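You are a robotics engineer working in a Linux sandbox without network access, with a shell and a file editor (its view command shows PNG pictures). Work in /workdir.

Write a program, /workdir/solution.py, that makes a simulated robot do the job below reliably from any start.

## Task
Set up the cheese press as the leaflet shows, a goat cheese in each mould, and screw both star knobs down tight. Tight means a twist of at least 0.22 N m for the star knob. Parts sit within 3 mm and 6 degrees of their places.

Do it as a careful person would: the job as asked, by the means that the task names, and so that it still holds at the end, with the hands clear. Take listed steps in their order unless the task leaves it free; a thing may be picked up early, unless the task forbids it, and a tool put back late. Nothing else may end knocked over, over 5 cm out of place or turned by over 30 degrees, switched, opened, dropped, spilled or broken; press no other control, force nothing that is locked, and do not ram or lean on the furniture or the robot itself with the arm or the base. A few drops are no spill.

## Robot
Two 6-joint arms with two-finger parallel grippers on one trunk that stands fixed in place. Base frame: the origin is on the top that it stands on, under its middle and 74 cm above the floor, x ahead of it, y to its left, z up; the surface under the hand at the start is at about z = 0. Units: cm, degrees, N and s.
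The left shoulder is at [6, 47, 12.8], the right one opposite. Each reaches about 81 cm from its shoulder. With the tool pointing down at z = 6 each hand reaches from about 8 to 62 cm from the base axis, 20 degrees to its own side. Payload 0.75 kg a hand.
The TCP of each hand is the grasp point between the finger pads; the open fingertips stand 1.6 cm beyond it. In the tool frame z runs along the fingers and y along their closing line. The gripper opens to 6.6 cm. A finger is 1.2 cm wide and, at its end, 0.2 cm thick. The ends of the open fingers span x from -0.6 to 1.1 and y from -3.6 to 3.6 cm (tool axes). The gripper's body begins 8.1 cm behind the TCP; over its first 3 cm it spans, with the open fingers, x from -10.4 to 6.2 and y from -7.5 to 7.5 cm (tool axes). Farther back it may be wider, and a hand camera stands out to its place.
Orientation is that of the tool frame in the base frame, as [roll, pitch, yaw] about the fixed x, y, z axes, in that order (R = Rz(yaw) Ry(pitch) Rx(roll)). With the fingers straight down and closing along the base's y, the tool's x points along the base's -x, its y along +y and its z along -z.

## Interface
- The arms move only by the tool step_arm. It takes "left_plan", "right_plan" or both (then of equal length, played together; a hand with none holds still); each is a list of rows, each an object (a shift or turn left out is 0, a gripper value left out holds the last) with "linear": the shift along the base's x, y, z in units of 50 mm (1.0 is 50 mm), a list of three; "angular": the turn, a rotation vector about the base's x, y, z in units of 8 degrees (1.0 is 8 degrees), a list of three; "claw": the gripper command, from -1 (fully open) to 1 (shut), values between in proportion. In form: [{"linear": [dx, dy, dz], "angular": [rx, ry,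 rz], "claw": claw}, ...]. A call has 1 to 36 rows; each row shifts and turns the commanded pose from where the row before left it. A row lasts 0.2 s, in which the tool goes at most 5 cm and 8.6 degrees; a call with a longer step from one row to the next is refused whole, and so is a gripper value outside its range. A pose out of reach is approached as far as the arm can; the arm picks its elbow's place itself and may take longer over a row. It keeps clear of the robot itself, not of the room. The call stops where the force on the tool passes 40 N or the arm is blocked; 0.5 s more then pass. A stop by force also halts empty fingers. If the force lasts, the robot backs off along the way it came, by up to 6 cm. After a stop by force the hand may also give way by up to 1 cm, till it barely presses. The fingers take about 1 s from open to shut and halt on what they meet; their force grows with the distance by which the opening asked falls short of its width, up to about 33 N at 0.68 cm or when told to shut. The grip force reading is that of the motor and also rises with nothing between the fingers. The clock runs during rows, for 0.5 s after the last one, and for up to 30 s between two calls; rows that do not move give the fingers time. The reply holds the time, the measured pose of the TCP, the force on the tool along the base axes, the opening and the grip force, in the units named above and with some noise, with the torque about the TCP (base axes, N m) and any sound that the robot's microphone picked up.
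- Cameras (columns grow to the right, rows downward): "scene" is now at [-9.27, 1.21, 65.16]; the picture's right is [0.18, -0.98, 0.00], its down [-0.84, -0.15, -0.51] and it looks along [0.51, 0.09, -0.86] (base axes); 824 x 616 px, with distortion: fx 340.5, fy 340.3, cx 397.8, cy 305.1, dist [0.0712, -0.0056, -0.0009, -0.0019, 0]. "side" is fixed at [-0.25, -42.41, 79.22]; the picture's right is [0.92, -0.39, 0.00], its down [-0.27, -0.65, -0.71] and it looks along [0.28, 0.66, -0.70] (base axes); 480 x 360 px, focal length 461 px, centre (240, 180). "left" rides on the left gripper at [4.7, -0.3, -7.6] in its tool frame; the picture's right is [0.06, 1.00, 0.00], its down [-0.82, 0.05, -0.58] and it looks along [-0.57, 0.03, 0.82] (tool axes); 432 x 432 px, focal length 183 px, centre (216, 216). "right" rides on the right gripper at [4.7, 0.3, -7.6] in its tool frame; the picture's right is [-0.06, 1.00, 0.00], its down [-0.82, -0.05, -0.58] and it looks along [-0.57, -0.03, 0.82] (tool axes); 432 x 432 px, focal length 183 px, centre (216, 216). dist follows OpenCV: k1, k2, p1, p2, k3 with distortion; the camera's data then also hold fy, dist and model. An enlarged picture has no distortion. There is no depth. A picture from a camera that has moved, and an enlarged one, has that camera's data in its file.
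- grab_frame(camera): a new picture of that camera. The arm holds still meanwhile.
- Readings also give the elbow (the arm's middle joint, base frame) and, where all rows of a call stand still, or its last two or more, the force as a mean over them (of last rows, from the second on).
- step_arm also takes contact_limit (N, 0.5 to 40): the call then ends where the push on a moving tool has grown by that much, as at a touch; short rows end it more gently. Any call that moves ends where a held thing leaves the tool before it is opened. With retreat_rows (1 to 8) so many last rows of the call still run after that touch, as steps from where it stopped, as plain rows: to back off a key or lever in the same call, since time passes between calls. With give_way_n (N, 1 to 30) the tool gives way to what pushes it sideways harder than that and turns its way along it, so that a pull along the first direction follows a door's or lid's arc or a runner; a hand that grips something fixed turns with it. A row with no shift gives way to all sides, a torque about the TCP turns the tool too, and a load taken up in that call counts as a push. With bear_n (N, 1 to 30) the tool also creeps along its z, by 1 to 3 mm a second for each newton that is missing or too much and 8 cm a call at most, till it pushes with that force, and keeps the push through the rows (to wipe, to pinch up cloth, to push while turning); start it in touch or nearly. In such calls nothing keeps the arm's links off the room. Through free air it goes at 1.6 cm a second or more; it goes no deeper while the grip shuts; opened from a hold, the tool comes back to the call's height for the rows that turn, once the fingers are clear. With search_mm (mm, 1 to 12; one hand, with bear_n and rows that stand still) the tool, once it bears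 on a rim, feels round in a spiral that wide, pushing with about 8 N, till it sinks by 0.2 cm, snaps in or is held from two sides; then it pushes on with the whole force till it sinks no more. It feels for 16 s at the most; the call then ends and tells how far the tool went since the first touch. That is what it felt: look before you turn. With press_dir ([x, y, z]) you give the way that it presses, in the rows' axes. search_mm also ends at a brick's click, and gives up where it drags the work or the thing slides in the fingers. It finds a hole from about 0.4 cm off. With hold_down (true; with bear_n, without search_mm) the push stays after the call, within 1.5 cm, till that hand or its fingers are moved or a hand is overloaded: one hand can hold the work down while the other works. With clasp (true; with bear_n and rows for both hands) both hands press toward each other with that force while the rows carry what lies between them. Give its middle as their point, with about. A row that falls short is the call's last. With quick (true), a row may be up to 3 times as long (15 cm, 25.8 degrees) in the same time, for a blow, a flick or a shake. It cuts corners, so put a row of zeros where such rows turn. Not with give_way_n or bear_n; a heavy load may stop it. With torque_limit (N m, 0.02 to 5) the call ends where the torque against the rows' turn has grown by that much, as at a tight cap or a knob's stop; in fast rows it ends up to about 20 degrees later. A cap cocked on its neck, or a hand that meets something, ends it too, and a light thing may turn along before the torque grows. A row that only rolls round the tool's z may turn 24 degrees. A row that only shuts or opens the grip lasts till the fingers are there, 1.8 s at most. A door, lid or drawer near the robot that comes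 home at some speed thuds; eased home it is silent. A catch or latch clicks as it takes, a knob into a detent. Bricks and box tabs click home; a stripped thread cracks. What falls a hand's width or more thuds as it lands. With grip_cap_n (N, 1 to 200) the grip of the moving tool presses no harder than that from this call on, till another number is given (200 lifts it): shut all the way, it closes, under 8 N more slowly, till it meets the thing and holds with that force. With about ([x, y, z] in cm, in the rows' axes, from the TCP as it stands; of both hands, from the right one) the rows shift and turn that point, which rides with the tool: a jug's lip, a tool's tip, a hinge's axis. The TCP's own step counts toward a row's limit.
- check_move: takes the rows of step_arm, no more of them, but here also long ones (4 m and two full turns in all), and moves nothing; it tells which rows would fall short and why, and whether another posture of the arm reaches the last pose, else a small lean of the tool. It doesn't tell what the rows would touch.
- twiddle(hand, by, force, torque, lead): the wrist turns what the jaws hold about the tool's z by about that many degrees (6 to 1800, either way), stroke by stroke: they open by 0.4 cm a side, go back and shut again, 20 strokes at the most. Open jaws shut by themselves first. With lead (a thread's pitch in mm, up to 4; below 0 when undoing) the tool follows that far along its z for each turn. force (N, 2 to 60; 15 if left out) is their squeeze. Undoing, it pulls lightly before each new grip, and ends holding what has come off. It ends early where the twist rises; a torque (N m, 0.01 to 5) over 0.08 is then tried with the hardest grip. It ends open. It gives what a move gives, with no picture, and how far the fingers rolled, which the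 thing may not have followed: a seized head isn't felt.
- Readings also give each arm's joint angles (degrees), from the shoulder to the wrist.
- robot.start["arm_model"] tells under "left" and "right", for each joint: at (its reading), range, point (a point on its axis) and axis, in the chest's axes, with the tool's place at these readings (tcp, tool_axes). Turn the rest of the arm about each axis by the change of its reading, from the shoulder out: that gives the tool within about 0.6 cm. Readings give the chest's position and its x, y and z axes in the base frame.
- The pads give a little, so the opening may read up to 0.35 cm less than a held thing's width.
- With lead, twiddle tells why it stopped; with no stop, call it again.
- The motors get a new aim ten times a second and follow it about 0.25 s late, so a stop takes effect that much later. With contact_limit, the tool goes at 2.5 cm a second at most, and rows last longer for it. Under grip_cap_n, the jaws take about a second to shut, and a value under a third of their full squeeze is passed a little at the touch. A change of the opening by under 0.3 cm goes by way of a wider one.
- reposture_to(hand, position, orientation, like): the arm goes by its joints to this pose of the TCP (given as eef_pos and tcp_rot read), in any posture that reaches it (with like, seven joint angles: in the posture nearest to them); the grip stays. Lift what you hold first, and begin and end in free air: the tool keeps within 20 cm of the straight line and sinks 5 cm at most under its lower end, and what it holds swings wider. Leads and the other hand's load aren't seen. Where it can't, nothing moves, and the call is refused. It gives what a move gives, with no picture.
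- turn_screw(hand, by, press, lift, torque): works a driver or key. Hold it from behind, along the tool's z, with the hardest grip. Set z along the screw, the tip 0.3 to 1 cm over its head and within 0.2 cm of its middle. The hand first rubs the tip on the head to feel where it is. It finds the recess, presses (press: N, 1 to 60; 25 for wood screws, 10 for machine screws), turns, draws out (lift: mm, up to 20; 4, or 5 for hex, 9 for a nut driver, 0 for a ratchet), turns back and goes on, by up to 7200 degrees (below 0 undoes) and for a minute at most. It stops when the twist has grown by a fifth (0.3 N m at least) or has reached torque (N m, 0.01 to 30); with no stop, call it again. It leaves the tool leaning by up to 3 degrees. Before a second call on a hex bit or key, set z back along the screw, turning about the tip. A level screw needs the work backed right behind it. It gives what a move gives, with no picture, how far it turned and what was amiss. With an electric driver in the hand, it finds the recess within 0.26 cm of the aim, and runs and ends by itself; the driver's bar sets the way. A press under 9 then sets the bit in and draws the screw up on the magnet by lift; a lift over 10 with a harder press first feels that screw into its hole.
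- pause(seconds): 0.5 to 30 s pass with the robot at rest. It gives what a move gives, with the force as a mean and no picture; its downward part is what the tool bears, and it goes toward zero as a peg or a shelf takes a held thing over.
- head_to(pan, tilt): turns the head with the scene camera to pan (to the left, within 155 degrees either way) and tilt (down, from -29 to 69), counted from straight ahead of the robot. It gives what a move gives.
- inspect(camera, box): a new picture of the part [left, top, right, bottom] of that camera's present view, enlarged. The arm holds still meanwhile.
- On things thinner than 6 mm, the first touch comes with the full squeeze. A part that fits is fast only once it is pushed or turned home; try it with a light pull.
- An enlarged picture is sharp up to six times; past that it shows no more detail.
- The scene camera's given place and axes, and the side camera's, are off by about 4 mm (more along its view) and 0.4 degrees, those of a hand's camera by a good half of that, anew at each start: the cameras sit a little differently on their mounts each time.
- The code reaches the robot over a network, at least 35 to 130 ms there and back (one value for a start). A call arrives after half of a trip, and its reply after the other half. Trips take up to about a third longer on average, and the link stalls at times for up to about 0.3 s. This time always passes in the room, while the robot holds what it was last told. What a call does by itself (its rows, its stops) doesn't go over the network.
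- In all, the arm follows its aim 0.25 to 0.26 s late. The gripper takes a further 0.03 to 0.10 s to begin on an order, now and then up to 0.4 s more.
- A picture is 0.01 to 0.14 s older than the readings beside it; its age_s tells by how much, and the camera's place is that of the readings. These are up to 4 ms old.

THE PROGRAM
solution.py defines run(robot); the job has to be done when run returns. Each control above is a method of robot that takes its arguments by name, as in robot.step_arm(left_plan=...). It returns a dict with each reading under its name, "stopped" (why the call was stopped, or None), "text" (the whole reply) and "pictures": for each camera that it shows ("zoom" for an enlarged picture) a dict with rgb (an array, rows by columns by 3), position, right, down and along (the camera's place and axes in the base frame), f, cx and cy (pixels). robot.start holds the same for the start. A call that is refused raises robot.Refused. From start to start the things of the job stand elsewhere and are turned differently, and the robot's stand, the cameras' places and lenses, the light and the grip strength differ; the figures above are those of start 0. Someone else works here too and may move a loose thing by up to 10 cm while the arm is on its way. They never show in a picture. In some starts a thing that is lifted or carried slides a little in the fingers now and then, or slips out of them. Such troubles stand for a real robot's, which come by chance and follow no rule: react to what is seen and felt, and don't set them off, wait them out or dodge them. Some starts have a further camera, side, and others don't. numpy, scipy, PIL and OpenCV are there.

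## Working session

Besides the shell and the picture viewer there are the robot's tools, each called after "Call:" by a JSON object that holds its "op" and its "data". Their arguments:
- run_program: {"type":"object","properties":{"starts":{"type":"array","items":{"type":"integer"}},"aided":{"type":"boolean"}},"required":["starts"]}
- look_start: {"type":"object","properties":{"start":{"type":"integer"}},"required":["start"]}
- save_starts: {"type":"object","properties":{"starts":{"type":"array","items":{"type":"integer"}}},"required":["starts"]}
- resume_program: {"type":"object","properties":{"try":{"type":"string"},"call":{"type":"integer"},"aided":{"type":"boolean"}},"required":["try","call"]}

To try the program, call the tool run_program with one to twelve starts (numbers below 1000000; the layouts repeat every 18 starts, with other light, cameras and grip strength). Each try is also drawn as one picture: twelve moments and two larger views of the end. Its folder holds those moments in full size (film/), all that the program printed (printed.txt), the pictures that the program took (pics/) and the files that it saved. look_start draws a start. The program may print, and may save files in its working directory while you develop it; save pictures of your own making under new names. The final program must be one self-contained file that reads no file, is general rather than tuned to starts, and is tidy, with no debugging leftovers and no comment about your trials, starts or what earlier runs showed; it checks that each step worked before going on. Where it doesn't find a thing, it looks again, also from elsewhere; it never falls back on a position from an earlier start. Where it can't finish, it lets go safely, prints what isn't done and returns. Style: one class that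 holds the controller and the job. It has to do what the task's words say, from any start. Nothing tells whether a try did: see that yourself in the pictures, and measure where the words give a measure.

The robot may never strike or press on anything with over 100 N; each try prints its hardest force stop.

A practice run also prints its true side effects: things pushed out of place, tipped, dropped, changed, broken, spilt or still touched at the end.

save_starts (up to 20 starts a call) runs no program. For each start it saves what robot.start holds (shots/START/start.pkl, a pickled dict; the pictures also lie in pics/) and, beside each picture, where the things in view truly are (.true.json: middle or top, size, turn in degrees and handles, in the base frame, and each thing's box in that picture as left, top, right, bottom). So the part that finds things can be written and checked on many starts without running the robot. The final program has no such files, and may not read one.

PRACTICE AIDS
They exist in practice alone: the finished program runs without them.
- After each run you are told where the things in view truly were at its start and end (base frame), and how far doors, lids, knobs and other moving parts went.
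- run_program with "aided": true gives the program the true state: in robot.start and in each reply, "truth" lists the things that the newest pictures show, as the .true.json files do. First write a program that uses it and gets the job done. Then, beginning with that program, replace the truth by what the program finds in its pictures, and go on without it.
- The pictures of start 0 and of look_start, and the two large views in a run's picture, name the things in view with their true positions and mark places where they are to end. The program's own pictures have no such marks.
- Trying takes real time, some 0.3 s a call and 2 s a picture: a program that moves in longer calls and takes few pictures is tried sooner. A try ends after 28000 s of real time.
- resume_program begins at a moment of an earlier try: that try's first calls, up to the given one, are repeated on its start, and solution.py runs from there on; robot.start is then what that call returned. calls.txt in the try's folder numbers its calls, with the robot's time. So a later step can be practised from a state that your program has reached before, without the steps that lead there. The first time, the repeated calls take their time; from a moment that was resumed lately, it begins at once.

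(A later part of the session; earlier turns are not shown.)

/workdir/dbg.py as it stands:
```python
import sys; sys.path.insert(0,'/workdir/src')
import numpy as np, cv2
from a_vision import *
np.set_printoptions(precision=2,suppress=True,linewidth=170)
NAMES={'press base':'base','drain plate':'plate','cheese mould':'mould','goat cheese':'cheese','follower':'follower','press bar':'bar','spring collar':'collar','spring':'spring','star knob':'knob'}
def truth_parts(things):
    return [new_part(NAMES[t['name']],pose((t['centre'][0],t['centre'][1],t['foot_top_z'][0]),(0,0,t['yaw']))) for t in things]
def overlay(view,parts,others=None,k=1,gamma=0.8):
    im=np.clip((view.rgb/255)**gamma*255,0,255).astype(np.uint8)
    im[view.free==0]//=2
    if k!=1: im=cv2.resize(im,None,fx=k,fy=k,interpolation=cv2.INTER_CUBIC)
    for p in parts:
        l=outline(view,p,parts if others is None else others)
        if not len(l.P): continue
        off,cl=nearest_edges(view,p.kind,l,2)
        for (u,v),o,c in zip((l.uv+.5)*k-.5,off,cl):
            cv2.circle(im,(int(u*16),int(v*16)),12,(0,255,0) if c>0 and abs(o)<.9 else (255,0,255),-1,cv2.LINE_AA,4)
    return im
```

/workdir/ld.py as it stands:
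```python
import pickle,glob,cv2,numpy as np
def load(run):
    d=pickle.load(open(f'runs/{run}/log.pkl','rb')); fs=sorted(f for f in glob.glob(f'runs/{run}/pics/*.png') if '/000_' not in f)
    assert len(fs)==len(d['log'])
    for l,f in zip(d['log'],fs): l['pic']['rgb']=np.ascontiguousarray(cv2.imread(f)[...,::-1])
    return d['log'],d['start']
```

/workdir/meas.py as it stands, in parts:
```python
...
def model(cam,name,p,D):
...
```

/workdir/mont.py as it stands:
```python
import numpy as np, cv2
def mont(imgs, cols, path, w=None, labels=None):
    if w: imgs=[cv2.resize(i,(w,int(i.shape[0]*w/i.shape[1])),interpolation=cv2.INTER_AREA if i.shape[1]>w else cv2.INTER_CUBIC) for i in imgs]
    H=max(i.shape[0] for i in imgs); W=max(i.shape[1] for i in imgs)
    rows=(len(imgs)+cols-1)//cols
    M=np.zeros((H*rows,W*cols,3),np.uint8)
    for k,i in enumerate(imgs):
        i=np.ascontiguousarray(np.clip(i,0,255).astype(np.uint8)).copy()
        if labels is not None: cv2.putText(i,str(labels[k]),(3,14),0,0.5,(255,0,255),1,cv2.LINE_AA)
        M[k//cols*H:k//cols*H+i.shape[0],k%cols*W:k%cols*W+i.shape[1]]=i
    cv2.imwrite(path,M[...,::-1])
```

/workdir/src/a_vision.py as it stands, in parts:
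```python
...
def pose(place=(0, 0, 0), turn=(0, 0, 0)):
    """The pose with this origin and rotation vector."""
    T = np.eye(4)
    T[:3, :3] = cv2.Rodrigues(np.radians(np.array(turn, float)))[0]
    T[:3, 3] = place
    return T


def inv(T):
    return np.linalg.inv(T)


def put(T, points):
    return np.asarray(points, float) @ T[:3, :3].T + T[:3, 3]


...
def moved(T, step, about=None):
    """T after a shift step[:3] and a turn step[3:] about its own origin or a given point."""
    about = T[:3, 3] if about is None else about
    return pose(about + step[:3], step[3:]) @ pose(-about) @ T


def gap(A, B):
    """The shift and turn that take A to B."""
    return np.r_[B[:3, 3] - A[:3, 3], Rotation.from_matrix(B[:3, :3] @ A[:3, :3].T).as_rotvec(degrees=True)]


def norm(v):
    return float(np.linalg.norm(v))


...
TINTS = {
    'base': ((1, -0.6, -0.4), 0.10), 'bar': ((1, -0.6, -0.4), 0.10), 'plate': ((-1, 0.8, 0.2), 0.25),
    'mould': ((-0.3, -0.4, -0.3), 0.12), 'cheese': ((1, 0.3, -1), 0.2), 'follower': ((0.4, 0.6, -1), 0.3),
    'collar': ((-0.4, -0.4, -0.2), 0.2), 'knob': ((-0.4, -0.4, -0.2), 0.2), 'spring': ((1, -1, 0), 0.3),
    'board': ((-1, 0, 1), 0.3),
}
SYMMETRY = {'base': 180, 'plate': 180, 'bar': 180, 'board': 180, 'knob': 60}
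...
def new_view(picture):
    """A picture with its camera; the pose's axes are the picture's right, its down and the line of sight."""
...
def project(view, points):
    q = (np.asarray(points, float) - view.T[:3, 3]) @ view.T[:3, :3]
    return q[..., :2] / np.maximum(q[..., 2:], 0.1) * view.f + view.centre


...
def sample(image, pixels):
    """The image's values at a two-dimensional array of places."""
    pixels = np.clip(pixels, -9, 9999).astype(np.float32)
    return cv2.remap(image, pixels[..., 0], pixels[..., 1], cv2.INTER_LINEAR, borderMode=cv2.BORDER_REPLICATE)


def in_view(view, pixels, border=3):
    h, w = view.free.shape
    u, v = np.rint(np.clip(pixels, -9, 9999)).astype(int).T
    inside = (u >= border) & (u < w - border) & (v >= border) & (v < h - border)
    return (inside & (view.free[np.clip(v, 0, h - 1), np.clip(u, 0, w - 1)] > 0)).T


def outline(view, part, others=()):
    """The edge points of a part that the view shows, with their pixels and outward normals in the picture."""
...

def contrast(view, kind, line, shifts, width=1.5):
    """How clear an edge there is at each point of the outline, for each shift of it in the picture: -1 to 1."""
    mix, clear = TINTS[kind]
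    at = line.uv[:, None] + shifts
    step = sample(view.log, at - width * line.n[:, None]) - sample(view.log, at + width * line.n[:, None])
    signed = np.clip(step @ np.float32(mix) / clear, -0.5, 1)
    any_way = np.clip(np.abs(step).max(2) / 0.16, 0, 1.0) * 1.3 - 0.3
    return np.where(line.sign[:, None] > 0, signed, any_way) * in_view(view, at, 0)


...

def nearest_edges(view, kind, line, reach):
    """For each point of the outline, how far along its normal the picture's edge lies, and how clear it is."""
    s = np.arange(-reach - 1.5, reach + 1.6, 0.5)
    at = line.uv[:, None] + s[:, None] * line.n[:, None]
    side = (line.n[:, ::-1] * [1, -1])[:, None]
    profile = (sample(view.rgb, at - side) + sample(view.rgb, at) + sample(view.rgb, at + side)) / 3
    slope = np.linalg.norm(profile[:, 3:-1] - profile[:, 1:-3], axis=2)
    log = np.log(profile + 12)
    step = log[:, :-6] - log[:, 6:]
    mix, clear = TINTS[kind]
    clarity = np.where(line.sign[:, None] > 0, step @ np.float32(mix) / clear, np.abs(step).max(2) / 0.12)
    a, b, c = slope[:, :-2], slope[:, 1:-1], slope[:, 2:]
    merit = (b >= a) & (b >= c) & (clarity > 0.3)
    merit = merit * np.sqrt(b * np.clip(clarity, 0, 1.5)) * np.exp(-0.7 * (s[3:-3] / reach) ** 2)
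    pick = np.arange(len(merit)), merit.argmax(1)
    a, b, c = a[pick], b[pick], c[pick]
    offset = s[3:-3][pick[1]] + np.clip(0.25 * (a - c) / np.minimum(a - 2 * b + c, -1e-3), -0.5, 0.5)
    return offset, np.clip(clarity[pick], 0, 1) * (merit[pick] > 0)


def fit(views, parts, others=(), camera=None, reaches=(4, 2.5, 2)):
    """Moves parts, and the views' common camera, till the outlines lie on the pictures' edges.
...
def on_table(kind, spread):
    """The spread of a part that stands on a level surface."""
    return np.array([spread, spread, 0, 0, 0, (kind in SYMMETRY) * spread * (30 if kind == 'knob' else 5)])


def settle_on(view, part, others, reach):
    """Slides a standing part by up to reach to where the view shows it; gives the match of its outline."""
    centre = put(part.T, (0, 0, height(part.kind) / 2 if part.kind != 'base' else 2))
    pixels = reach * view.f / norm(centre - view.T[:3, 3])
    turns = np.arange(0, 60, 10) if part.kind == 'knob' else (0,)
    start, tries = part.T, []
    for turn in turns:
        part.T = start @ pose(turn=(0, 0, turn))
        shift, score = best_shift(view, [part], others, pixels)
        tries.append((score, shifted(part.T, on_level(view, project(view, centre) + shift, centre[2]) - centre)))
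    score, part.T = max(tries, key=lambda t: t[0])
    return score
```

```bash
cd /workdir; python3 - <<'E'
s=open('src/a_vision.py').read()
i=s.index('def contrast(view'); j=s.index('def nearest_edges')
s=s[:i]+'''def contrast(view, kind, line, at, width):
    """How clear an edge there is at each of the places tried for each point of the outline: up to 1."""
    mix, clear = TINTS[kind]
    step = sample(view.log, at - width * line.n[:, None]) - sample(view.log, at + width * line.n[:, None])
    signed = np.clip(step @ np.float32(mix) / clear, -0.5, 1)
    step = np.abs(step)
    any_way = np.minimum(np.maximum(np.maximum(step[..., 0], step[..., 1]), step[..., 2]) / 0.16, 1) * 1.3 - 0.3
    return np.where(line.sign[:, None] > 0, signed, any_way) * in_view(view, at, 0)


def search(view, parts, others, reach, about, budget=500):
    """The common motion of the parts, within reach in each of six ways, that lays them best on the view's edges.

    It gives the motion as a pose, and the match of the outlines there.
    """
    lines = [(p.kind, outline(view, p, others)) for p in parts]
    stride = 1 + sum(len(line.P) for _, line in lines) // 300
    lines = [(kind, Record(**{k: v[::stride] for k, v in vars(line).items()})) for kind, line in lines if len(line.P) > 3]
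    motion, reach = np.eye(4), np.array(reach, float)
    if not lines:
        return motion, 0.0
    ways = np.flatnonzero(reach)
    reach = reach[ways]
    while True:
        flows = []
        for _, line in lines:
            line.uv = project(view, put(motion, line.P))
            flows.append(np.stack([project(view, put(moved(motion, 0.01 * np.eye(6)[k], about), line.P)) - line.uv
                                   for k in ways], 1) * 100)
        pace = np.sqrt(np.median((np.vstack(flows) ** 2).sum(2), 0)) + 1e-6
        width = 1.3
        while np.prod(2 * np.ceil(reach * pace / width) + 1) > budget:
            width *= 1.15
        axes = [np.linspace(-r, r, 2 * int(np.ceil(r * p / width)) + 1) for r, p in zip(reach, pace)]
        steps = np.stack(np.meshgrid(*axes), -1).reshape(-1, len(ways))
        total = sum(line.weight @ contrast(view, kind, line, line.uv[:, None] + steps @ flow, max(1.5, 0.8 * width))
                    for (kind, line), flow in zip(lines, flows)) / max(sum(line.weight.sum() for _, line in lines), 12)
        step = np.zeros(6)
        step[ways] = steps[(total - 0.02 * ((steps / reach) ** 2).sum(1)).argmax()]
        motion = moved(motion, step, about)
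        if width < 1.6:
            return motion, float(total.max())
        reach = np.minimum(0.7 * reach, 1.4 * width / pace)


'''+s[j:]
i=s.index('def settle_on')
s=s[:i]+'''def settle_on(view, part, others, reach, turn=0.0):
    """Slides and turns a standing part to where the view shows it; gives the match of its outline."""
    turn = 30 if part.kind == 'knob' else turn * (part.kind in SYMMETRY)
    motion, match = search(view, [part], others, (reach, reach, 0, 0, 0, turn), part.T[:3, 3], 1500 if turn else 500)
    part.T = motion @ part.T
    return match
'''
open('src/a_vision.py','w').write(s)
E
cat > src/b_arm.py <<'E'


# ---------------------------------------------------------------- the arms

JOINTS = (0, 1, 3, 4, 5, 6)
# Cross-sections of a finger in the tool frame: z, least and greatest x, thickness.
FINGER = np.array([(1.6, -0.55, 0.6, 0.22), (-1.0, -1.0, 1.6, 1.1), (-3.4, -1.5, 2.6, 2.0), (-5.5, -2.3, 2.6, 3.2),
                   (-8.1, -2.3, 2.6, 3.2)])
TIP = 1.6
# How far an arm may differ from its readings: joint zeros, sag of three joints, the arm's place and lean,
# and the place and aim of the camera on its mount.
ARM_SPREAD = np.r_[[2.0, 2.0, 2.5, 3.5, 3.5, 3.5], [0.7, 1.5, 0.7], [0.5, 0.5, 0.4, 0.3, 0.3], [0.2] * 3, [0.25] * 3]


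def new_arm(model, chest):
    axes = np.array([model['axis'][j] for j in JOINTS], float)
    tool = pose(model['tcp'])
    tool[:3, :3] = Rotation.from_matrix(np.array(model['tool_axes']).T).as_matrix()
    return Record(axes=axes / np.linalg.norm(axes, axis=1, keepdims=True), chest=pose(chest), tool=tool,
                  points=np.array([model['point'][j] for j in JOINTS], float),
                  at=np.array([model['at'][j] for j in JOINTS], float),
                  limits=np.array([model['range'][j] for j in JOINTS], float),
                  errors=np.zeros(len(ARM_SPREAD)), doubt=np.diag(ARM_SPREAD ** 2), local=np.eye(4))


def chain(arm, q):
    """The tool's pose at these joint angles, and each joint's axis and place."""
    T, axes, points = arm.chest, [], []
    for axis, point, angle in zip(arm.axes, arm.points, q - arm.at):
        axes.append(T[:3, :3] @ axis)
        points.append(put(T, point))
        step = pose(turn=axis * angle)
        step[:3, 3] = point - step[:3, :3] @ point
        T = T @ step
    return T @ arm.tool, np.array(axes), np.array(points)


def jacobian(T, axes, points):
    return np.c_[np.radians(np.cross(axes, T[:3, 3] - points)), axes].T


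def true_pose(arm, q, errors=None):
    """Where the tool truly is when the joints read q."""
    e = arm.errors if errors is None else errors
    T, axes, points = chain(arm, q)

    def load(joint, place):
        return np.cross(place - points[joint], (0, 0, -1)) @ axes[joint] / 30
    sag = [0, e[6] * (load(1, points[2]) + load(1, points[4])), e[7] * load(2, points[4]), 0, e[8] * load(4, T[:3, 3]), 0]
    return moved(chain(arm, q + e[:6] + sag)[0], np.r_[e[9:14], 0], points[0])


def joints_for(arm, goal, q, forward=None):
    """The joint readings, near q, that bring the tool to the goal; None where it is out of reach."""
    q = np.array(q, float)
    for _ in range(25):
        T, axes, points = chain(arm, q)
        miss = gap(T if forward is None else forward(q), goal)
        if norm(miss[:3]) < 0.002 and norm(miss[3:]) < 0.01:
            return q
        J = jacobian(T, axes, points)
        step = np.linalg.solve(J.T @ J + 1e-5 * np.eye(6), J.T @ miss)
        q = np.clip(q + step * min(1, 30 / np.abs(step).max()), arm.limits[:, 0] + 3, arm.limits[:, 1] - 3)
    return None


def true_mount(arm, errors=None):
    e = arm.errors if errors is None else errors
    return moved(arm.mount, e[14:])


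def learn(arm, measure, seen, noise):
    """Updates the arm's errors so that the pose which measure(errors) gives comes near the one seen."""
    for _ in range(2):
        prior = arm.errors if not _ else prior
        expected = measure(arm.errors)
        H = np.stack([gap(expected, measure(arm.errors + 0.01 * e)) * 100 for e in np.eye(len(prior))], 1)
        gain = arm.doubt @ H.T @ np.linalg.inv(H @ arm.doubt @ H.T + np.diag(np.square(noise)))
        arm.errors = prior + gain @ (gap(expected, seen) + H @ (arm.errors - prior))
    arm.doubt = arm.doubt - gain @ H @ arm.doubt


def finger_corners(opening, side):
    return np.array([(x, side * (opening / 2 + y), z) for z, x0, x1, t in FINGER for x in (x0, x1) for y in (0, t)])


def mask_fingers(view, tool, opening):
    """Marks what the fingers cover in a hand camera's picture."""
    for side in (-1, 1):
        corners = put(tool, finger_corners(opening, side)[:-4])
        hull = cv2.convexHull(np.clip(project(view, corners), -9000, 9000).astype(np.int32))
        cv2.fillConvexPoly(view.free, hull, 0)
        cv2.polylines(view.free, [hull], True, 0, int(3 + view.f / 60))
E
sed -i 's/^from a_vision import \*/exec(open("\/workdir\/src\/a_vision.py").read()); exec(open("\/workdir\/src\/b_arm.py").read())/' dbg.py
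cat > t3.py <<'E'
from dbg import *
from ld import load
from mont import mont
import json,time,pickle
def tool(r,h):
    T=pose(r[h+'_eef_pos']); T[:3,:3]=Rotation.from_euler('xyz',r[h+'_tcp_rot'],degrees=True).as_matrix(); return T
ims=[]; OUT={}
for s in (3,4,8,9,13,17):
    L,st=load(f'005_start{s}')
    P=truth_parts(json.load(open(f'shots/{s}/pics/000_scene.true.json'))['things'])
    V=[new_view(l['pic']) for l in L if l['tag'] in('l','r')]
    for v in V:
        for p in P:
            if in_view(v,project(v,p.T[:3,3])[None])[0]: settle_on(v,p,P,0.9,1)
    fit(V,[(p,on_table(p.kind,.5)) for p in P],P,reaches=(6,4,2.5))
    fit(V,[(p,on_table(p.kind,.5)) for p in P],P,camera=[0,0,.6,.4,.4,0],reaches=(3,2,2))
    OUT[s]=dict(parts=P,scene=V[0].T,obs=[])
    for h in('left','right'):
        arm=new_arm(st['arm_model'][h],st['chest position']); first=True; t0=time.time(); res=[]
        for l in L:
            if l['cam']!=h: continue
            v=new_view(l['pic']); Tt=tool(l['read'],h)
            if first: arm.mount=inv(Tt)@v.T
            q=joints_for(arm,v.T@inv(arm.mount),np.array(l['read'][h+'_joint angles'])[list(JOINTS)])
            cam=lambda e:true_pose(arm,q,e)@true_mount(arm,e)
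            v.T=cam(arm.errors); mask_fingers(v,v.T@inv(true_mount(arm)),6.6); C0=v.T
            if first:
                m,sc=search(v,P,P,(0,0,0,8,8,8),v.T[:3,3],4000); v.T=inv(m)@v.T
                fit([v],[(p,np.zeros(6)) for p in P],P,camera=[1,1,1,2,2,2],reaches=(7,5,4))
            else:
                m,sc=search(v,P,P,(.8,.8,.6,0,0,0),v.T[:3,3]); v.T=inv(m)@v.T
            fit([v],[(p,np.zeros(6)) for p in P],P,camera=[.4]*3+[.7]*3)
            score=sum(p.score*p.shown for p in P)/sum(p.shown for p in P)
            res.append((l['tag'],gap(C0,v.T),score)); OUT[s]['obs'].append(dict(h=h,tag=l['tag'],q=q,T=v.T,n=l['n'],score=score,F=l['read'][h+'_contact_force']))
            if l['tag']=='b' or first: learn(arm,cam,v.T,[.12]*3+[.2]*3)
            first=False
            if s==13 and l['tag']=='z': ims.append(overlay(v,P,k=2))
        OUT[s][h]=arm
        print(s,h,round(time.time()-t0,1),arm.errors[:9],arm.errors[9:14],arm.errors[14:])
        print('   min score',round(min(r[2] for r in res),2),'a-miss mm',np.array([norm(r[1][:3])*10 for r in res if r[0]=='a']).round(1),'deg',np.array([norm(r[1][3:]) for r in res if r[0]=='a']).round(1))
pickle.dump(OUT,open('t3.pkl','wb'))
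mont(ims,2,'pics/a.png')
E
python3 t3.py | sed 's/  */ /g'
```

```text
3 left 3.2 [-0.26 -0.4 -0.12 0.21 0.73 -0.38 0.02 -0.29 -0.05] [ 0.23 -0.09 0.13 0.13 0.4 ] [ 0.21 -0.1 -0.05 0.11 0.27 0.01]
 min score 0.8 a-miss mm [4.1 1.8 1.5 1.4 0.9 3.6 2. 1.4] deg [0.7 0.4 0.2 0.2 0.2 0.6 0.1 0.2]
3 right 3.1 [ 0.77 -0.03 0.25 -2.87 1. 0.63 -0.12 -0.61 -0. ] [ 0.42 0.18 -0.43 -0.28 0.15] [-0.01 -0.02 0.11 -0.02 0.02 0.01]
 min score 0.76 a-miss mm [5.3 4. 2.1 1.7 5. ] deg [3. 0.5 0.4 0.3 0.3]
4 left 3.4 [ 0.53 0.43 0.02 -1.33 1.63 -2.1 0.01 -0.07 -0.05] [ 1.02 -0.13 -0.06 0.09 -0.42] [ 0.23 0.1 0.01 0.1 0.13 -0.01]
 min score 0.79 a-miss mm [5.1 4.2 3.4 1.6 0.8 2.4 1.3 1.9] deg [3.5 0.6 0.4 0.7 0.4 0.5 0.3 0.5]
4 right 3.1 [-1.27 -0.5 0.83 2.75 -0.83 -1.03 -0.07 -0.36 0.01] [ 0.11 -0.33 -0.18 -0.17 0.04] [ 0.16 0.09 0.04 0.24 -0.09 -0.02]
 min score 0.7 a-miss mm [7.3 1.1 2.1 1.6 2.5] deg [2.7 0.2 0.2 0.4 0.2]
8 left 3.5 [ 1.07 0.19 0.01 -2.66 0.48 -1.37 -0.02 -0.21 -0.03] [-0.03 -0.2 0.04 0.12 -0.04] [ 0.25 0.03 -0.02 0.04 0.05 -0. ]
 min score 0.8 a-miss mm [3.1 2.5 1.8 0.4 1.7 3.9 2.1 0.9] deg [4. 0.3 0.2 0.3 0.6 0.6 0.3 0.1]
8 right 2.8 [-0.19 -0.13 -0.15 0.1 -2.04 2.12 -0.04 0.04 0.01] [-0.89 -0.07 0.16 -0.19 0.07] [ 0.04 0.07 -0.04 0.23 0.04 0. ]
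 min score 0.78 a-miss mm [8.5 2.4 3.4 2.6 1.4] deg [3.2 0.3 0.2 0.5 0.2]
9 left 4.4 [ 0.21 0.65 0.17 -0.71 -2.1 -1.79 -0.03 0.22 0. ] [-0.33 0.4 -0.25 0.1 -0.24] [-0.25 -0.05 0.06 -0.13 -0.12 0.02]
 min score 0.75 a-miss mm [9.1 2. 1. 3. 2.9 1.8 2.5 2.1] deg [2.8 0.3 0.1 0.3 0.5 0.3 0.3 0.4]
9 right 2.8 [ 0.77 0.33 0.84 -2.21 0.29 -0.25 -0.14 -0.66 0.02] [ 0.4 0.23 -0.19 -0.14 0.14] [ 0.01 0.24 0.06 0.29 0.06 -0.04]
 min score 0.79 a-miss mm [7. 3.1 2.5 3.5 2.4] deg [2.7 0.5 0. 0.6 0.2]
13 left 3.8 [ 0.24 0.43 -0.14 -2.35 0.3 -4.43 0.02 0.01 -0.03] [-0.69 -0.33 0.1 0.3 -0.33] [ 0.31 -0.07 -0.03 -0.07 0. 0.03]
 min score 0.78 a-miss mm [9.4 3.1 2.8 3.7 1.1 1.2 0.7 0.5] deg [5.8 0.1 0.3 0.5 0.3 0.5 0.3 0.1]
13 right 3.1 [ 0.65 0.12 1.23 -0.03 -0.49 -3.61 -0.07 -0.58 0. ] [ 0.08 -0.17 -0.15 -0.14 -0.19] [-0.1 -0.03 0.04 -0.02 0.08 -0.01]
 min score 0.74 a-miss mm [5.3 1.2 1.5 1.6 2.5] deg [4.3 0.2 0.3 0.2 0.4]
17 left 3.5 [-0.39 1.18 -1.09 0.61 1.39 -1.95 -0.06 -0.62 -0.02] [-0.41 0.47 -0.43 -0.09 -0.97] [-0.11 -0.07 0.07 0.3 -0.06 0.01]
 min score 0.72 a-miss mm [6.3 0.8 5.2 2.3 1.3 6.8 3.6 2.4] deg [1.8 0.7 0.8 0.2 0.3 0.8 0.4 0.4]
17 right 2.8 [-0.53 -0.17 -0.26 0.44 2.47 -3.27 -0.12 -0.43 -0. ] [ 0.5 0.59 -0.37 -0.42 -0.26] [ 0.46 0.06 0.09 0.22 -0.26 -0.02]
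 min score 0.72 a-miss mm [4.1 5.3 3.9 5. 4.8] deg [2.9 0.6 0.5 0.6 0.4]
```

```bash
cd /workdir && ls && wc -l src/* *.py && ls runs
```

```text
dbg.py
kin.py
ld.py
meas.pkl
meas.py
mont.py
pics
pnp.pkl
pnp.py
runs
shots
solution.py
src
start0
t1.py
t2.py
t3.pkl
t3.py
vis0.py
  375 src/a_vision.py
   93 src/b_arm.py
   18 dbg.py
   39 kin.py
    6 ld.py
   48 meas.py
   11 mont.py
   44 pnp.py
   45 solution.py
   24 t1.py
   37 t2.py
   42 t3.py
   67 vis0.py
  849 total
002_start2
003_start2
004_start2
004_start20
005_start13
005_start17
005_start3
005_start4
005_start8
005_start9
```

```bash
cd /workdir && cat src/a_vision.py
```

```text
"""Sets up the cheese press: plate, moulds, cheeses, followers, bar, collars, springs, collars and knobs.

The parts are found by fitting their outlines to the pictures. The same fits tell where each hand truly is
and how a part lies in the fingers. Lengths are in cm, angles in degrees; a pose is a 4 x 4 matrix.
"""
from types import SimpleNamespace as Record

import cv2
import numpy as np
from scipy.spatial.transform import Rotation

# ---------------------------------------------------------------- poses


def pose(place=(0, 0, 0), turn=(0, 0, 0)):
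    """The pose with this origin and rotation vector."""
    T = np.eye(4)
    T[:3, :3] = cv2.Rodrigues(np.radians(np.array(turn, float)))[0]
    T[:3, 3] = place
    return T


def inv(T):
    return np.linalg.inv(T)


def put(T, points):
    return np.asarray(points, float) @ T[:3, :3].T + T[:3, 3]


def shifted(T, step):
    return pose(step) @ T


def moved(T, step, about=None):
    """T after a shift step[:3] and a turn step[3:] about its own origin or a given point."""
    about = T[:3, 3] if about is None else about
    return pose(about + step[:3], step[3:]) @ pose(-about) @ T


def gap(A, B):
    """The shift and turn that take A to B."""
    return np.r_[B[:3, 3] - A[:3, 3], Rotation.from_matrix(B[:3, :3] @ A[:3, :3].T).as_rotvec(degrees=True)]


def norm(v):
    return float(np.linalg.norm(v))


def yaw_of(T):
    return float(np.degrees(np.arctan2(T[1, 0], T[0, 0])))


def tilt_of(T):
    return float(np.degrees(np.arccos(np.clip(T[2, 2], -1, 1))))


def wrap(angle, period=360):
    return (angle + period / 2) % period - period / 2


# ---------------------------------------------------------------- the shapes of the parts


def prism(rim, z0, z1, bevel, **more):
    """An upright solid with this outline. Its edges are drawn a little inside where they are rounded."""
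    along = np.roll(rim, -1, 0) - np.roll(rim, 1, 0)
    along /= np.linalg.norm(along, axis=1, keepdims=True)
    fields = dict(bore=0, sign=1, lines=True, feet=True, creases=True, solid=True, weight=1.0)
    return Record(rim=rim, out=along[:, ::-1] * [1, -1], z0=z0, z1=z1, inset=0.29 * bevel, **{**fields, **more})


def disc(r, z0, z1, x=0.0, bevel=0.0, lobe=0.0, **more):
    a = np.linspace(0, 2 * np.pi, 72 if lobe else int(np.clip(24 * r, 24, 56)), endpoint=False)
    radius = r + lobe * np.cos(6 * a)
    rim = np.c_[x + radius * np.cos(a), radius * np.sin(a)]
    return prism(rim, z0, z1, bevel, **{'x': x, 'r': r, 'half': None, 'lines': not lobe, **more})


def block(hx, hy, z0, z1, x=0.0, bevel=0.0, **more):
    u = np.linspace(-1, 1, max(5, int(2.2 * hx)) + 2)[1:-1] * hx
    v = np.linspace(-1, 1, max(5, int(3.0 * hy)) + 2)[1:-1] * hy
    sides = [np.c_[u, 0 * u - hy], np.c_[0 * v + hx, v], np.c_[-u, 0 * u + hy], np.c_[0 * v - hx, -v]]
    solid = prism(np.vstack(sides) + [x, 0], z0, z1, bevel, x=x, r=None, half=(hx, hy), lines=False, **more)
    solid.out = np.vstack([np.tile(n, (len(s), 1)) for s, n in zip(sides, [(0, -1), (1, 0), (0, 1), (-1, 0)])])
    return solid


def ring(r, z, x=0.0, **more):
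    """The rim of a hole or a face: an edge without a solid."""
    return disc(r, z, z, x, solid=False, lines=False, feet=False, **{'sign': 0, **more})


ROD_X, ROD_TOP, POCKET_X = 13.5, 18.7, 6.6
SHAPES = {
    'base': [block(16, 5.5, 0, 2, bevel=0.25, creases=False)]
    + [disc(0.4, 2.7, 16.2, s * ROD_X, sign=0, feet=False, creases=False, weight=0.5) for s in (-1, 1)]
    + [disc(0.4, 16.2, ROD_TOP - 0.1, s * ROD_X, sign=0, feet=False, creases=False) for s in (-1, 1)],
    'plate': [block(11, 3.1, 0, 1.0)] + [ring(2.67, 1.0, k * POCKET_X) for k in (-1, 0, 1)]
    + [block(0.25, 1.4, 1.0, 3.0, s * 10.75, bevel=0.1, feet=False, weight=0.0) for s in (-1, 1)],
    'mould': [disc(2.6, 0, 5.6, bore=2.4, sign=0, bevel=0.05, creases=False), ring(2.4, 5.6, sign=1)],
    'cheese': [disc(2.15, 0, 3.8, bevel=0.2, sign=0)],
    'follower': [disc(2.2, 0, 0.8, bevel=0.15, creases=False), disc(0.85, 0.8, 4, bevel=0.1, feet=False)],
    'bar': [block(15.5, 1.7, 0, 1.6)] + [ring(0.49, 1.6, s * ROD_X) for s in (-1, 1)],
    'collar': [disc(1.4, 0, 0.8, bevel=0.05, creases=False), ring(0.465, 0.8)],
    'spring': [disc(0.9, 0, 3.6, bevel=0.15, creases=False), ring(0.58, 3.5)],
    'knob': [disc(1.8, 1.3, 2.6, lobe=0.22, bevel=0.2, creases=False), disc(0.8, 0, 1.3, weight=0.0)],
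    'board': [block(12, 3.5, 0, 1.2, bevel=0.3, creases=False)],
}
# The mix of log red, green and blue in which a part stands out, and the contrast that makes a clear edge.
TINTS = {
    'base': ((1, -0.6, -0.4), 0.10), 'bar': ((1, -0.6, -0.4), 0.10), 'plate': ((-1, 0.8, 0.2), 0.25),
    'mould': ((-0.3, -0.4, -0.3), 0.12), 'cheese': ((1, 0.3, -1), 0.2), 'follower': ((0.4, 0.6, -1), 0.3),
    'collar': ((-0.4, -0.4, -0.2), 0.2), 'knob': ((-0.4, -0.4, -0.2), 0.2), 'spring': ((1, -1, 0), 0.3),
    'board': ((-1, 0, 1), 0.3),
}
SYMMETRY = {'base': 180, 'plate': 180, 'bar': 180, 'board': 180, 'knob': 60}


def new_part(kind, T):
    return Record(kind=kind, T=T, state='loose', score=0.0)


def height(kind):
    return max(s.z1 for s in SHAPES[kind])


def edges_of(part, eye):
    """Points on the edges that face the eye: place, tangent, outward direction, sign and weight of each."""
    eye = put(inv(part.T), eye)
    rows = []

    def add(points, tangent, out, sign, weight, keep):
        n = len(points)
        rows.append(np.c_[points, np.broadcast_to(tangent, (n, 3)), np.broadcast_to(out, (n, 3)),
                          np.broadcast_to(sign, n), np.broadcast_to(weight, n)][keep])

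    for s in SHAPES[part.kind]:
        if not s.weight:
            continue
        n = len(s.rim)
        facing = ((eye[:2] - s.rim) * s.out).sum(1) > 0
        tangent = np.c_[-s.out[:, 1], s.out[:, 0], np.zeros(n)]
        for z, up in ((s.z1, 1), (s.z0, -1))[:1 + s.feet]:
            face = (eye[2] - z) * up > 0
            points = np.c_[s.rim - s.inset * s.out, np.full(n, z - up * s.inset)]
            if not s.solid:
                add(points, tangent, np.c_[s.out, np.zeros(n)], s.sign, s.weight, np.full(n, face))
                continue
            out = np.c_[s.out, np.full(n, up)]
            add(points, tangent, out, s.sign, s.weight, facing != face)
            add(points, tangent, out, 0, 0.4 * s.weight, facing & face & s.creases)
        way = eye[:2] - (s.x, 0)
        if s.lines and norm(way) > 1.05 * s.r:
            z = np.linspace(s.z0, s.z1, int(np.clip(5 * (s.z1 - s.z0), 3, 14)) + 2)[1:-1]
            for side in (-1, 1):
                a = np.arctan2(way[1], way[0]) + side * np.arccos(s.r / norm(way))
                out = np.array([np.cos(a), np.sin(a), 0])
                add(np.outer(z, (0, 0, 1)) + s.r * out + (s.x, 0, 0), (0, 0, 1), out, s.sign, s.weight, z == z)
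    E = np.vstack(rows)
    R = part.T[:3, :3]
    return np.c_[put(part.T, E[:, :3]), E[:, 3:6] @ R.T, E[:, 6:9] @ R.T, E[:, 9:]]


def hides(part, points, eye, margin):
    """Which of the points the part, grown by the margin, hides from the eye."""
    back = inv(part.T)
    P = put(back, points)
    D = put(back, eye) - P
    D[np.abs(D) < 1e-6] = 1e-6
    hidden = np.zeros(len(P), bool)
    for s in SHAPES[part.kind]:
        if not s.solid:
            continue
        Q = P - (s.x, 0, 0)
        slack = margin - s.inset
        spans = [(2, s.z0 - min(slack, 0), s.z1 + min(slack, 0))]
        if s.half:
            spans += [(k, -s.half[k] - slack, s.half[k] + slack) for k in (0, 1)]
        t0, t1 = np.zeros(len(P)), np.ones(len(P))
        for k, low, high in spans:
            a, b = (low - Q[:, k]) / D[:, k], (high - Q[:, k]) / D[:, k]
            t0, t1 = np.maximum(t0, np.minimum(a, b)), np.minimum(t1, np.maximum(a, b))
        hit = t0 < t1
        if s.r:
            def off(t):
                return np.hypot(Q[:, 0] + t * D[:, 0], Q[:, 1] + t * D[:, 1])
            nearest = -(Q[:, :2] * D[:, :2]).sum(1) / (D[:, :2] ** 2).sum(1)
            hit &= (off(np.clip(nearest, t0, t1)) < s.r + slack) & (np.maximum(off(t0), off(t1)) > s.bore - slack)
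        hidden |= hit
    return hidden


# ---------------------------------------------------------------- pictures


def new_view(picture):
    """A picture with its camera; the pose's axes are the picture's right, its down and the line of sight."""
    u, _, vt = np.linalg.svd(np.array([picture['right'], picture['down'], picture['along']], float).T)
    T = pose(picture['position'])
    T[:3, :3] = u @ vt
    rgb = cv2.GaussianBlur(np.asarray(picture['rgb'], np.float32), (0, 0), 0.8)
    return Record(T=T, f=picture['f'], centre=np.array([picture['cx'], picture['cy']]) - 0.5, rgb=rgb,
                  log=np.log(rgb + 12), free=np.ones(rgb.shape[:2], np.uint8))


def project(view, points):
    q = (np.asarray(points, float) - view.T[:3, 3]) @ view.T[:3, :3]
    return q[..., :2] / np.maximum(q[..., 2:], 0.1) * view.f + view.centre


def on_level(view, pixels, z):
    """Where the lines of sight of these pixels meet the height z."""
    pixels = np.asarray(pixels, float)
    rays = np.concatenate([(pixels - view.centre) / view.f, np.ones(pixels.shape[:-1] + (1,))], -1) @ view.T[:3, :3].T
    return view.T[:3, 3] + rays * ((z - view.T[2, 3]) / np.minimum(rays[..., 2:], -1e-3))


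def sample(image, pixels):
    """The image's values at a two-dimensional array of places."""
    pixels = np.clip(pixels, -9, 9999).astype(np.float32)
    return cv2.remap(image, pixels[..., 0], pixels[..., 1], cv2.INTER_LINEAR, borderMode=cv2.BORDER_REPLICATE)


def in_view(view, pixels, border=3):
    h, w = view.free.shape
    u, v = np.rint(np.clip(pixels, -9, 9999)).astype(int).T
    inside = (u >= border) & (u < w - border) & (v >= border) & (v < h - border)
    return (inside & (view.free[np.clip(v, 0, h - 1), np.clip(u, 0, w - 1)] > 0)).T


def outline(view, part, others=()):
    """The edge points of a part that the view shows, with their pixels and outward normals in the picture."""
    eye = view.T[:3, 3]
    E = edges_of(part, eye)
    E = E[in_view(view, project(view, E[:, :3])) & ((E[:, :3] - eye) @ view.T[:3, 2] > 1)]
    for other in others:
        if len(E):
            E = E[~hides(other, E[:, :3], eye, -0.04 if other is part else 0.12)]
    P = E[:, :3]
    uv = project(view, P)
    along = project(view, P + 0.01 * E[:, 3:6]) - uv
    n = along[:, ::-1] * [1, -1] / (np.linalg.norm(along, axis=1, keepdims=True) + 1e-9)
    n *= np.where(((project(view, P + 0.01 * E[:, 6:9]) - uv) * n).sum(1) < 0, -1, 1)[:, None]
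    return Record(P=P, uv=uv, n=n, sign=E[:, 9], weight=E[:, 10])


def contrast(view, kind, line, at, width):
    """How clear an edge there is at each of the places tried for each point of the outline: up to 1."""
    mix, clear = TINTS[kind]
    step = sample(view.log, at - width * line.n[:, None]) - sample(view.log, at + width * line.n[:, None])
    signed = np.clip(step @ np.float32(mix) / clear, -0.5, 1)
    step = np.abs(step)
    any_way = np.minimum(np.maximum(np.maximum(step[..., 0], step[..., 1]), step[..., 2]) / 0.16, 1) * 1.3 - 0.3
    return np.where(line.sign[:, None] > 0, signed, any_way) * in_view(view, at, 0)


def search(view, parts, others, reach, about, budget=500):
    """The common motion of the parts, within reach in each of six ways, that lays them best on the view's edges.

    It gives the motion as a pose, and the match of the outlines there.
    """
    lines = [(p.kind, outline(view, p, others)) for p in parts]
    stride = 1 + sum(len(line.P) for _, line in lines) // 300
    lines = [(kind, Record(**{k: v[::stride] for k, v in vars(line).items()})) for kind, line in lines if len(line.P) > 3]
    motion, reach = np.eye(4), np.array(reach, float)
    if not lines:
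        return motion, 0.0
    ways = np.flatnonzero(reach)
    reach = reach[ways]
    while True:
        flows = []
        for _, line in lines:
            line.uv = project(view, put(motion, line.P))
            flows.append(np.stack([project(view, put(moved(motion, 0.01 * np.eye(6)[k], about), line.P)) - line.uv
                                   for k in ways], 1) * 100)
        pace = np.sqrt(np.median((np.vstack(flows) ** 2).sum(2), 0)) + 1e-6
        width = 1.3
        while np.prod(2 * np.ceil(reach * pace / width) + 1) > budget:
            width *= 1.15
        axes = [np.linspace(-r, r, 2 * int(np.ceil(r * p / width)) + 1) for r, p in zip(reach, pace)]
        steps = np.stack(np.meshgrid(*axes), -1).reshape(-1, len(ways))
        total = sum(line.weight @ contrast(view, kind, line, line.uv[:, None] + steps @ flow, max(1.5, 0.8 * width))
                    for (kind, line), flow in zip(lines, flows)) / max(sum(line.weight.sum() for _, line in lines), 12)
        step = np.zeros(6)
        step[ways] = steps[(total - 0.02 * ((steps / reach) ** 2).sum(1)).argmax()]
        motion = moved(motion, step, about)
        if width < 1.6:
            return motion, float(total.max())
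        reach = np.minimum(0.7 * reach, 1.4 * width / pace)


def nearest_edges(view, kind, line, reach):
    """For each point of the outline, how far along its normal the picture's edge lies, and how clear it is."""
    s = np.arange(-reach - 1.5, reach + 1.6, 0.5)
    at = line.uv[:, None] + s[:, None] * line.n[:, None]
    side = (line.n[:, ::-1] * [1, -1])[:, None]
    profile = (sample(view.rgb, at - side) + sample(view.rgb, at) + sample(view.rgb, at + side)) / 3
    slope = np.linalg.norm(profile[:, 3:-1] - profile[:, 1:-3], axis=2)
    log = np.log(profile + 12)
    step = log[:, :-6] - log[:, 6:]
    mix, clear = TINTS[kind]
    clarity = np.where(line.sign[:, None] > 0, step @ np.float32(mix) / clear, np.abs(step).max(2) / 0.12)
    a, b, c = slope[:, :-2], slope[:, 1:-1], slope[:, 2:]
    merit = (b >= a) & (b >= c) & (clarity > 0.3)
    merit = merit * np.sqrt(b * np.clip(clarity, 0, 1.5)) * np.exp(-0.7 * (s[3:-3] / reach) ** 2)
    pick = np.arange(len(merit)), merit.argmax(1)
    a, b, c = a[pick], b[pick], c[pick]
    offset = s[3:-3][pick[1]] + np.clip(0.25 * (a - c) / np.minimum(a - 2 * b + c, -1e-3), -0.5, 0.5)
    return offset, np.clip(clarity[pick], 0, 1) * (merit[pick] > 0)


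def fit(views, parts, others=(), camera=None, reaches=(4, 2.5, 2)):
    """Moves parts, and the views' common camera, till the outlines lie on the pictures' edges.

    parts holds (part, spread) pairs; a spread gives the six standard deviations of its pose, as camera does.
    Each part gets a score: the share of its outline that was found.
    """
    spreads = np.concatenate([np.zeros(6) if camera is None else camera] + [s for _, s in parts]).astype(float)
    free = spreads > 0
    total = np.zeros(len(spreads))
    for reach in reaches:
        A, residuals, sigmas, weights, owners, shown = [], [], [], [], [], []
        for view in views:
            eye, R = view.T[:3, 3], view.T[:3, :3]
            for k, (part, _) in enumerate(parts):
                line = outline(view, part, others)
                if not len(line.P):
                    continue
                offset, clarity = nearest_edges(view, part.kind, line, reach)
                q = (line.P - eye) @ R
                scale = view.f / q[:, 2]
                g = np.c_[line.n, -(line.n * q[:, :2]).sum(1) / q[:, 2]] * scale[:, None] @ R.T
                rows = np.zeros((len(g), len(spreads)))
                rows[:, :6] = -np.c_[g, np.radians(np.cross(line.P - eye, g))]
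                rows[:, 6 * k + 6:6 * k + 12] = np.c_[g, np.radians(np.cross(line.P - part.T[:3, 3], g))]
                A.append(rows[:, free])
                residuals.append(offset)
                sigmas.append(np.hypot(0.35, 0.012 * scale))
                weights.append(line.weight * clarity)
                shown.append(line.weight)
                owners.append(np.full(len(g), k))
        for part, _ in parts:
            part.score = part.shown = 0.0
        if not A:
            return
        A, (r, sigma, weight, owner, shown) = np.vstack(A), map(np.concatenate, (residuals, sigmas, weights, owners, shown))
        x = np.zeros(free.sum())
        for softness in np.linspace(reach / 2, 0, 6) if free.any() else ():
            w = weight / (1 + ((r - A @ x) / (1.3 * sigma + softness)) ** 2) ** 2 / (2 * sigma) ** 2
            x = np.linalg.solve((A.T * w) @ A + np.diag(spreads[free] ** -2.0),
                                A.T @ (w * r) - total[free] / spreads[free] ** 2)
        step = np.zeros(len(spreads))
        step[free] = x
        total += step
        for view in views:
            view.T = moved(view.T, step[:6])
        found = np.minimum(2 * weight, shown) * (np.abs(r - A @ x) < 0.3 + 1.5 * sigma)
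        for k, (part, _) in enumerate(parts):
            part.T = moved(part.T, step[6 * k + 6:6 * k + 12])
            part.shown = float(shown[owner == k].sum())
            part.score = float(found[owner == k].sum() / max(part.shown, 12))


def on_table(kind, spread):
    """The spread of a part that stands on a level surface."""
    return np.array([spread, spread, 0, 0, 0, (kind in SYMMETRY) * spread * (30 if kind == 'knob' else 5)])


def settle_on(view, part, others, reach, turn=0.0):
    """Slides and turns a standing part to where the view shows it; gives the match of its outline."""
    turn = 30 if part.kind == 'knob' else turn * (part.kind in SYMMETRY)
    motion, match = search(view, [part], others, (reach, reach, 0, 0, 0, turn), part.T[:3, 3], 1500 if turn else 500)
    part.T = motion @ part.T
    return match
```

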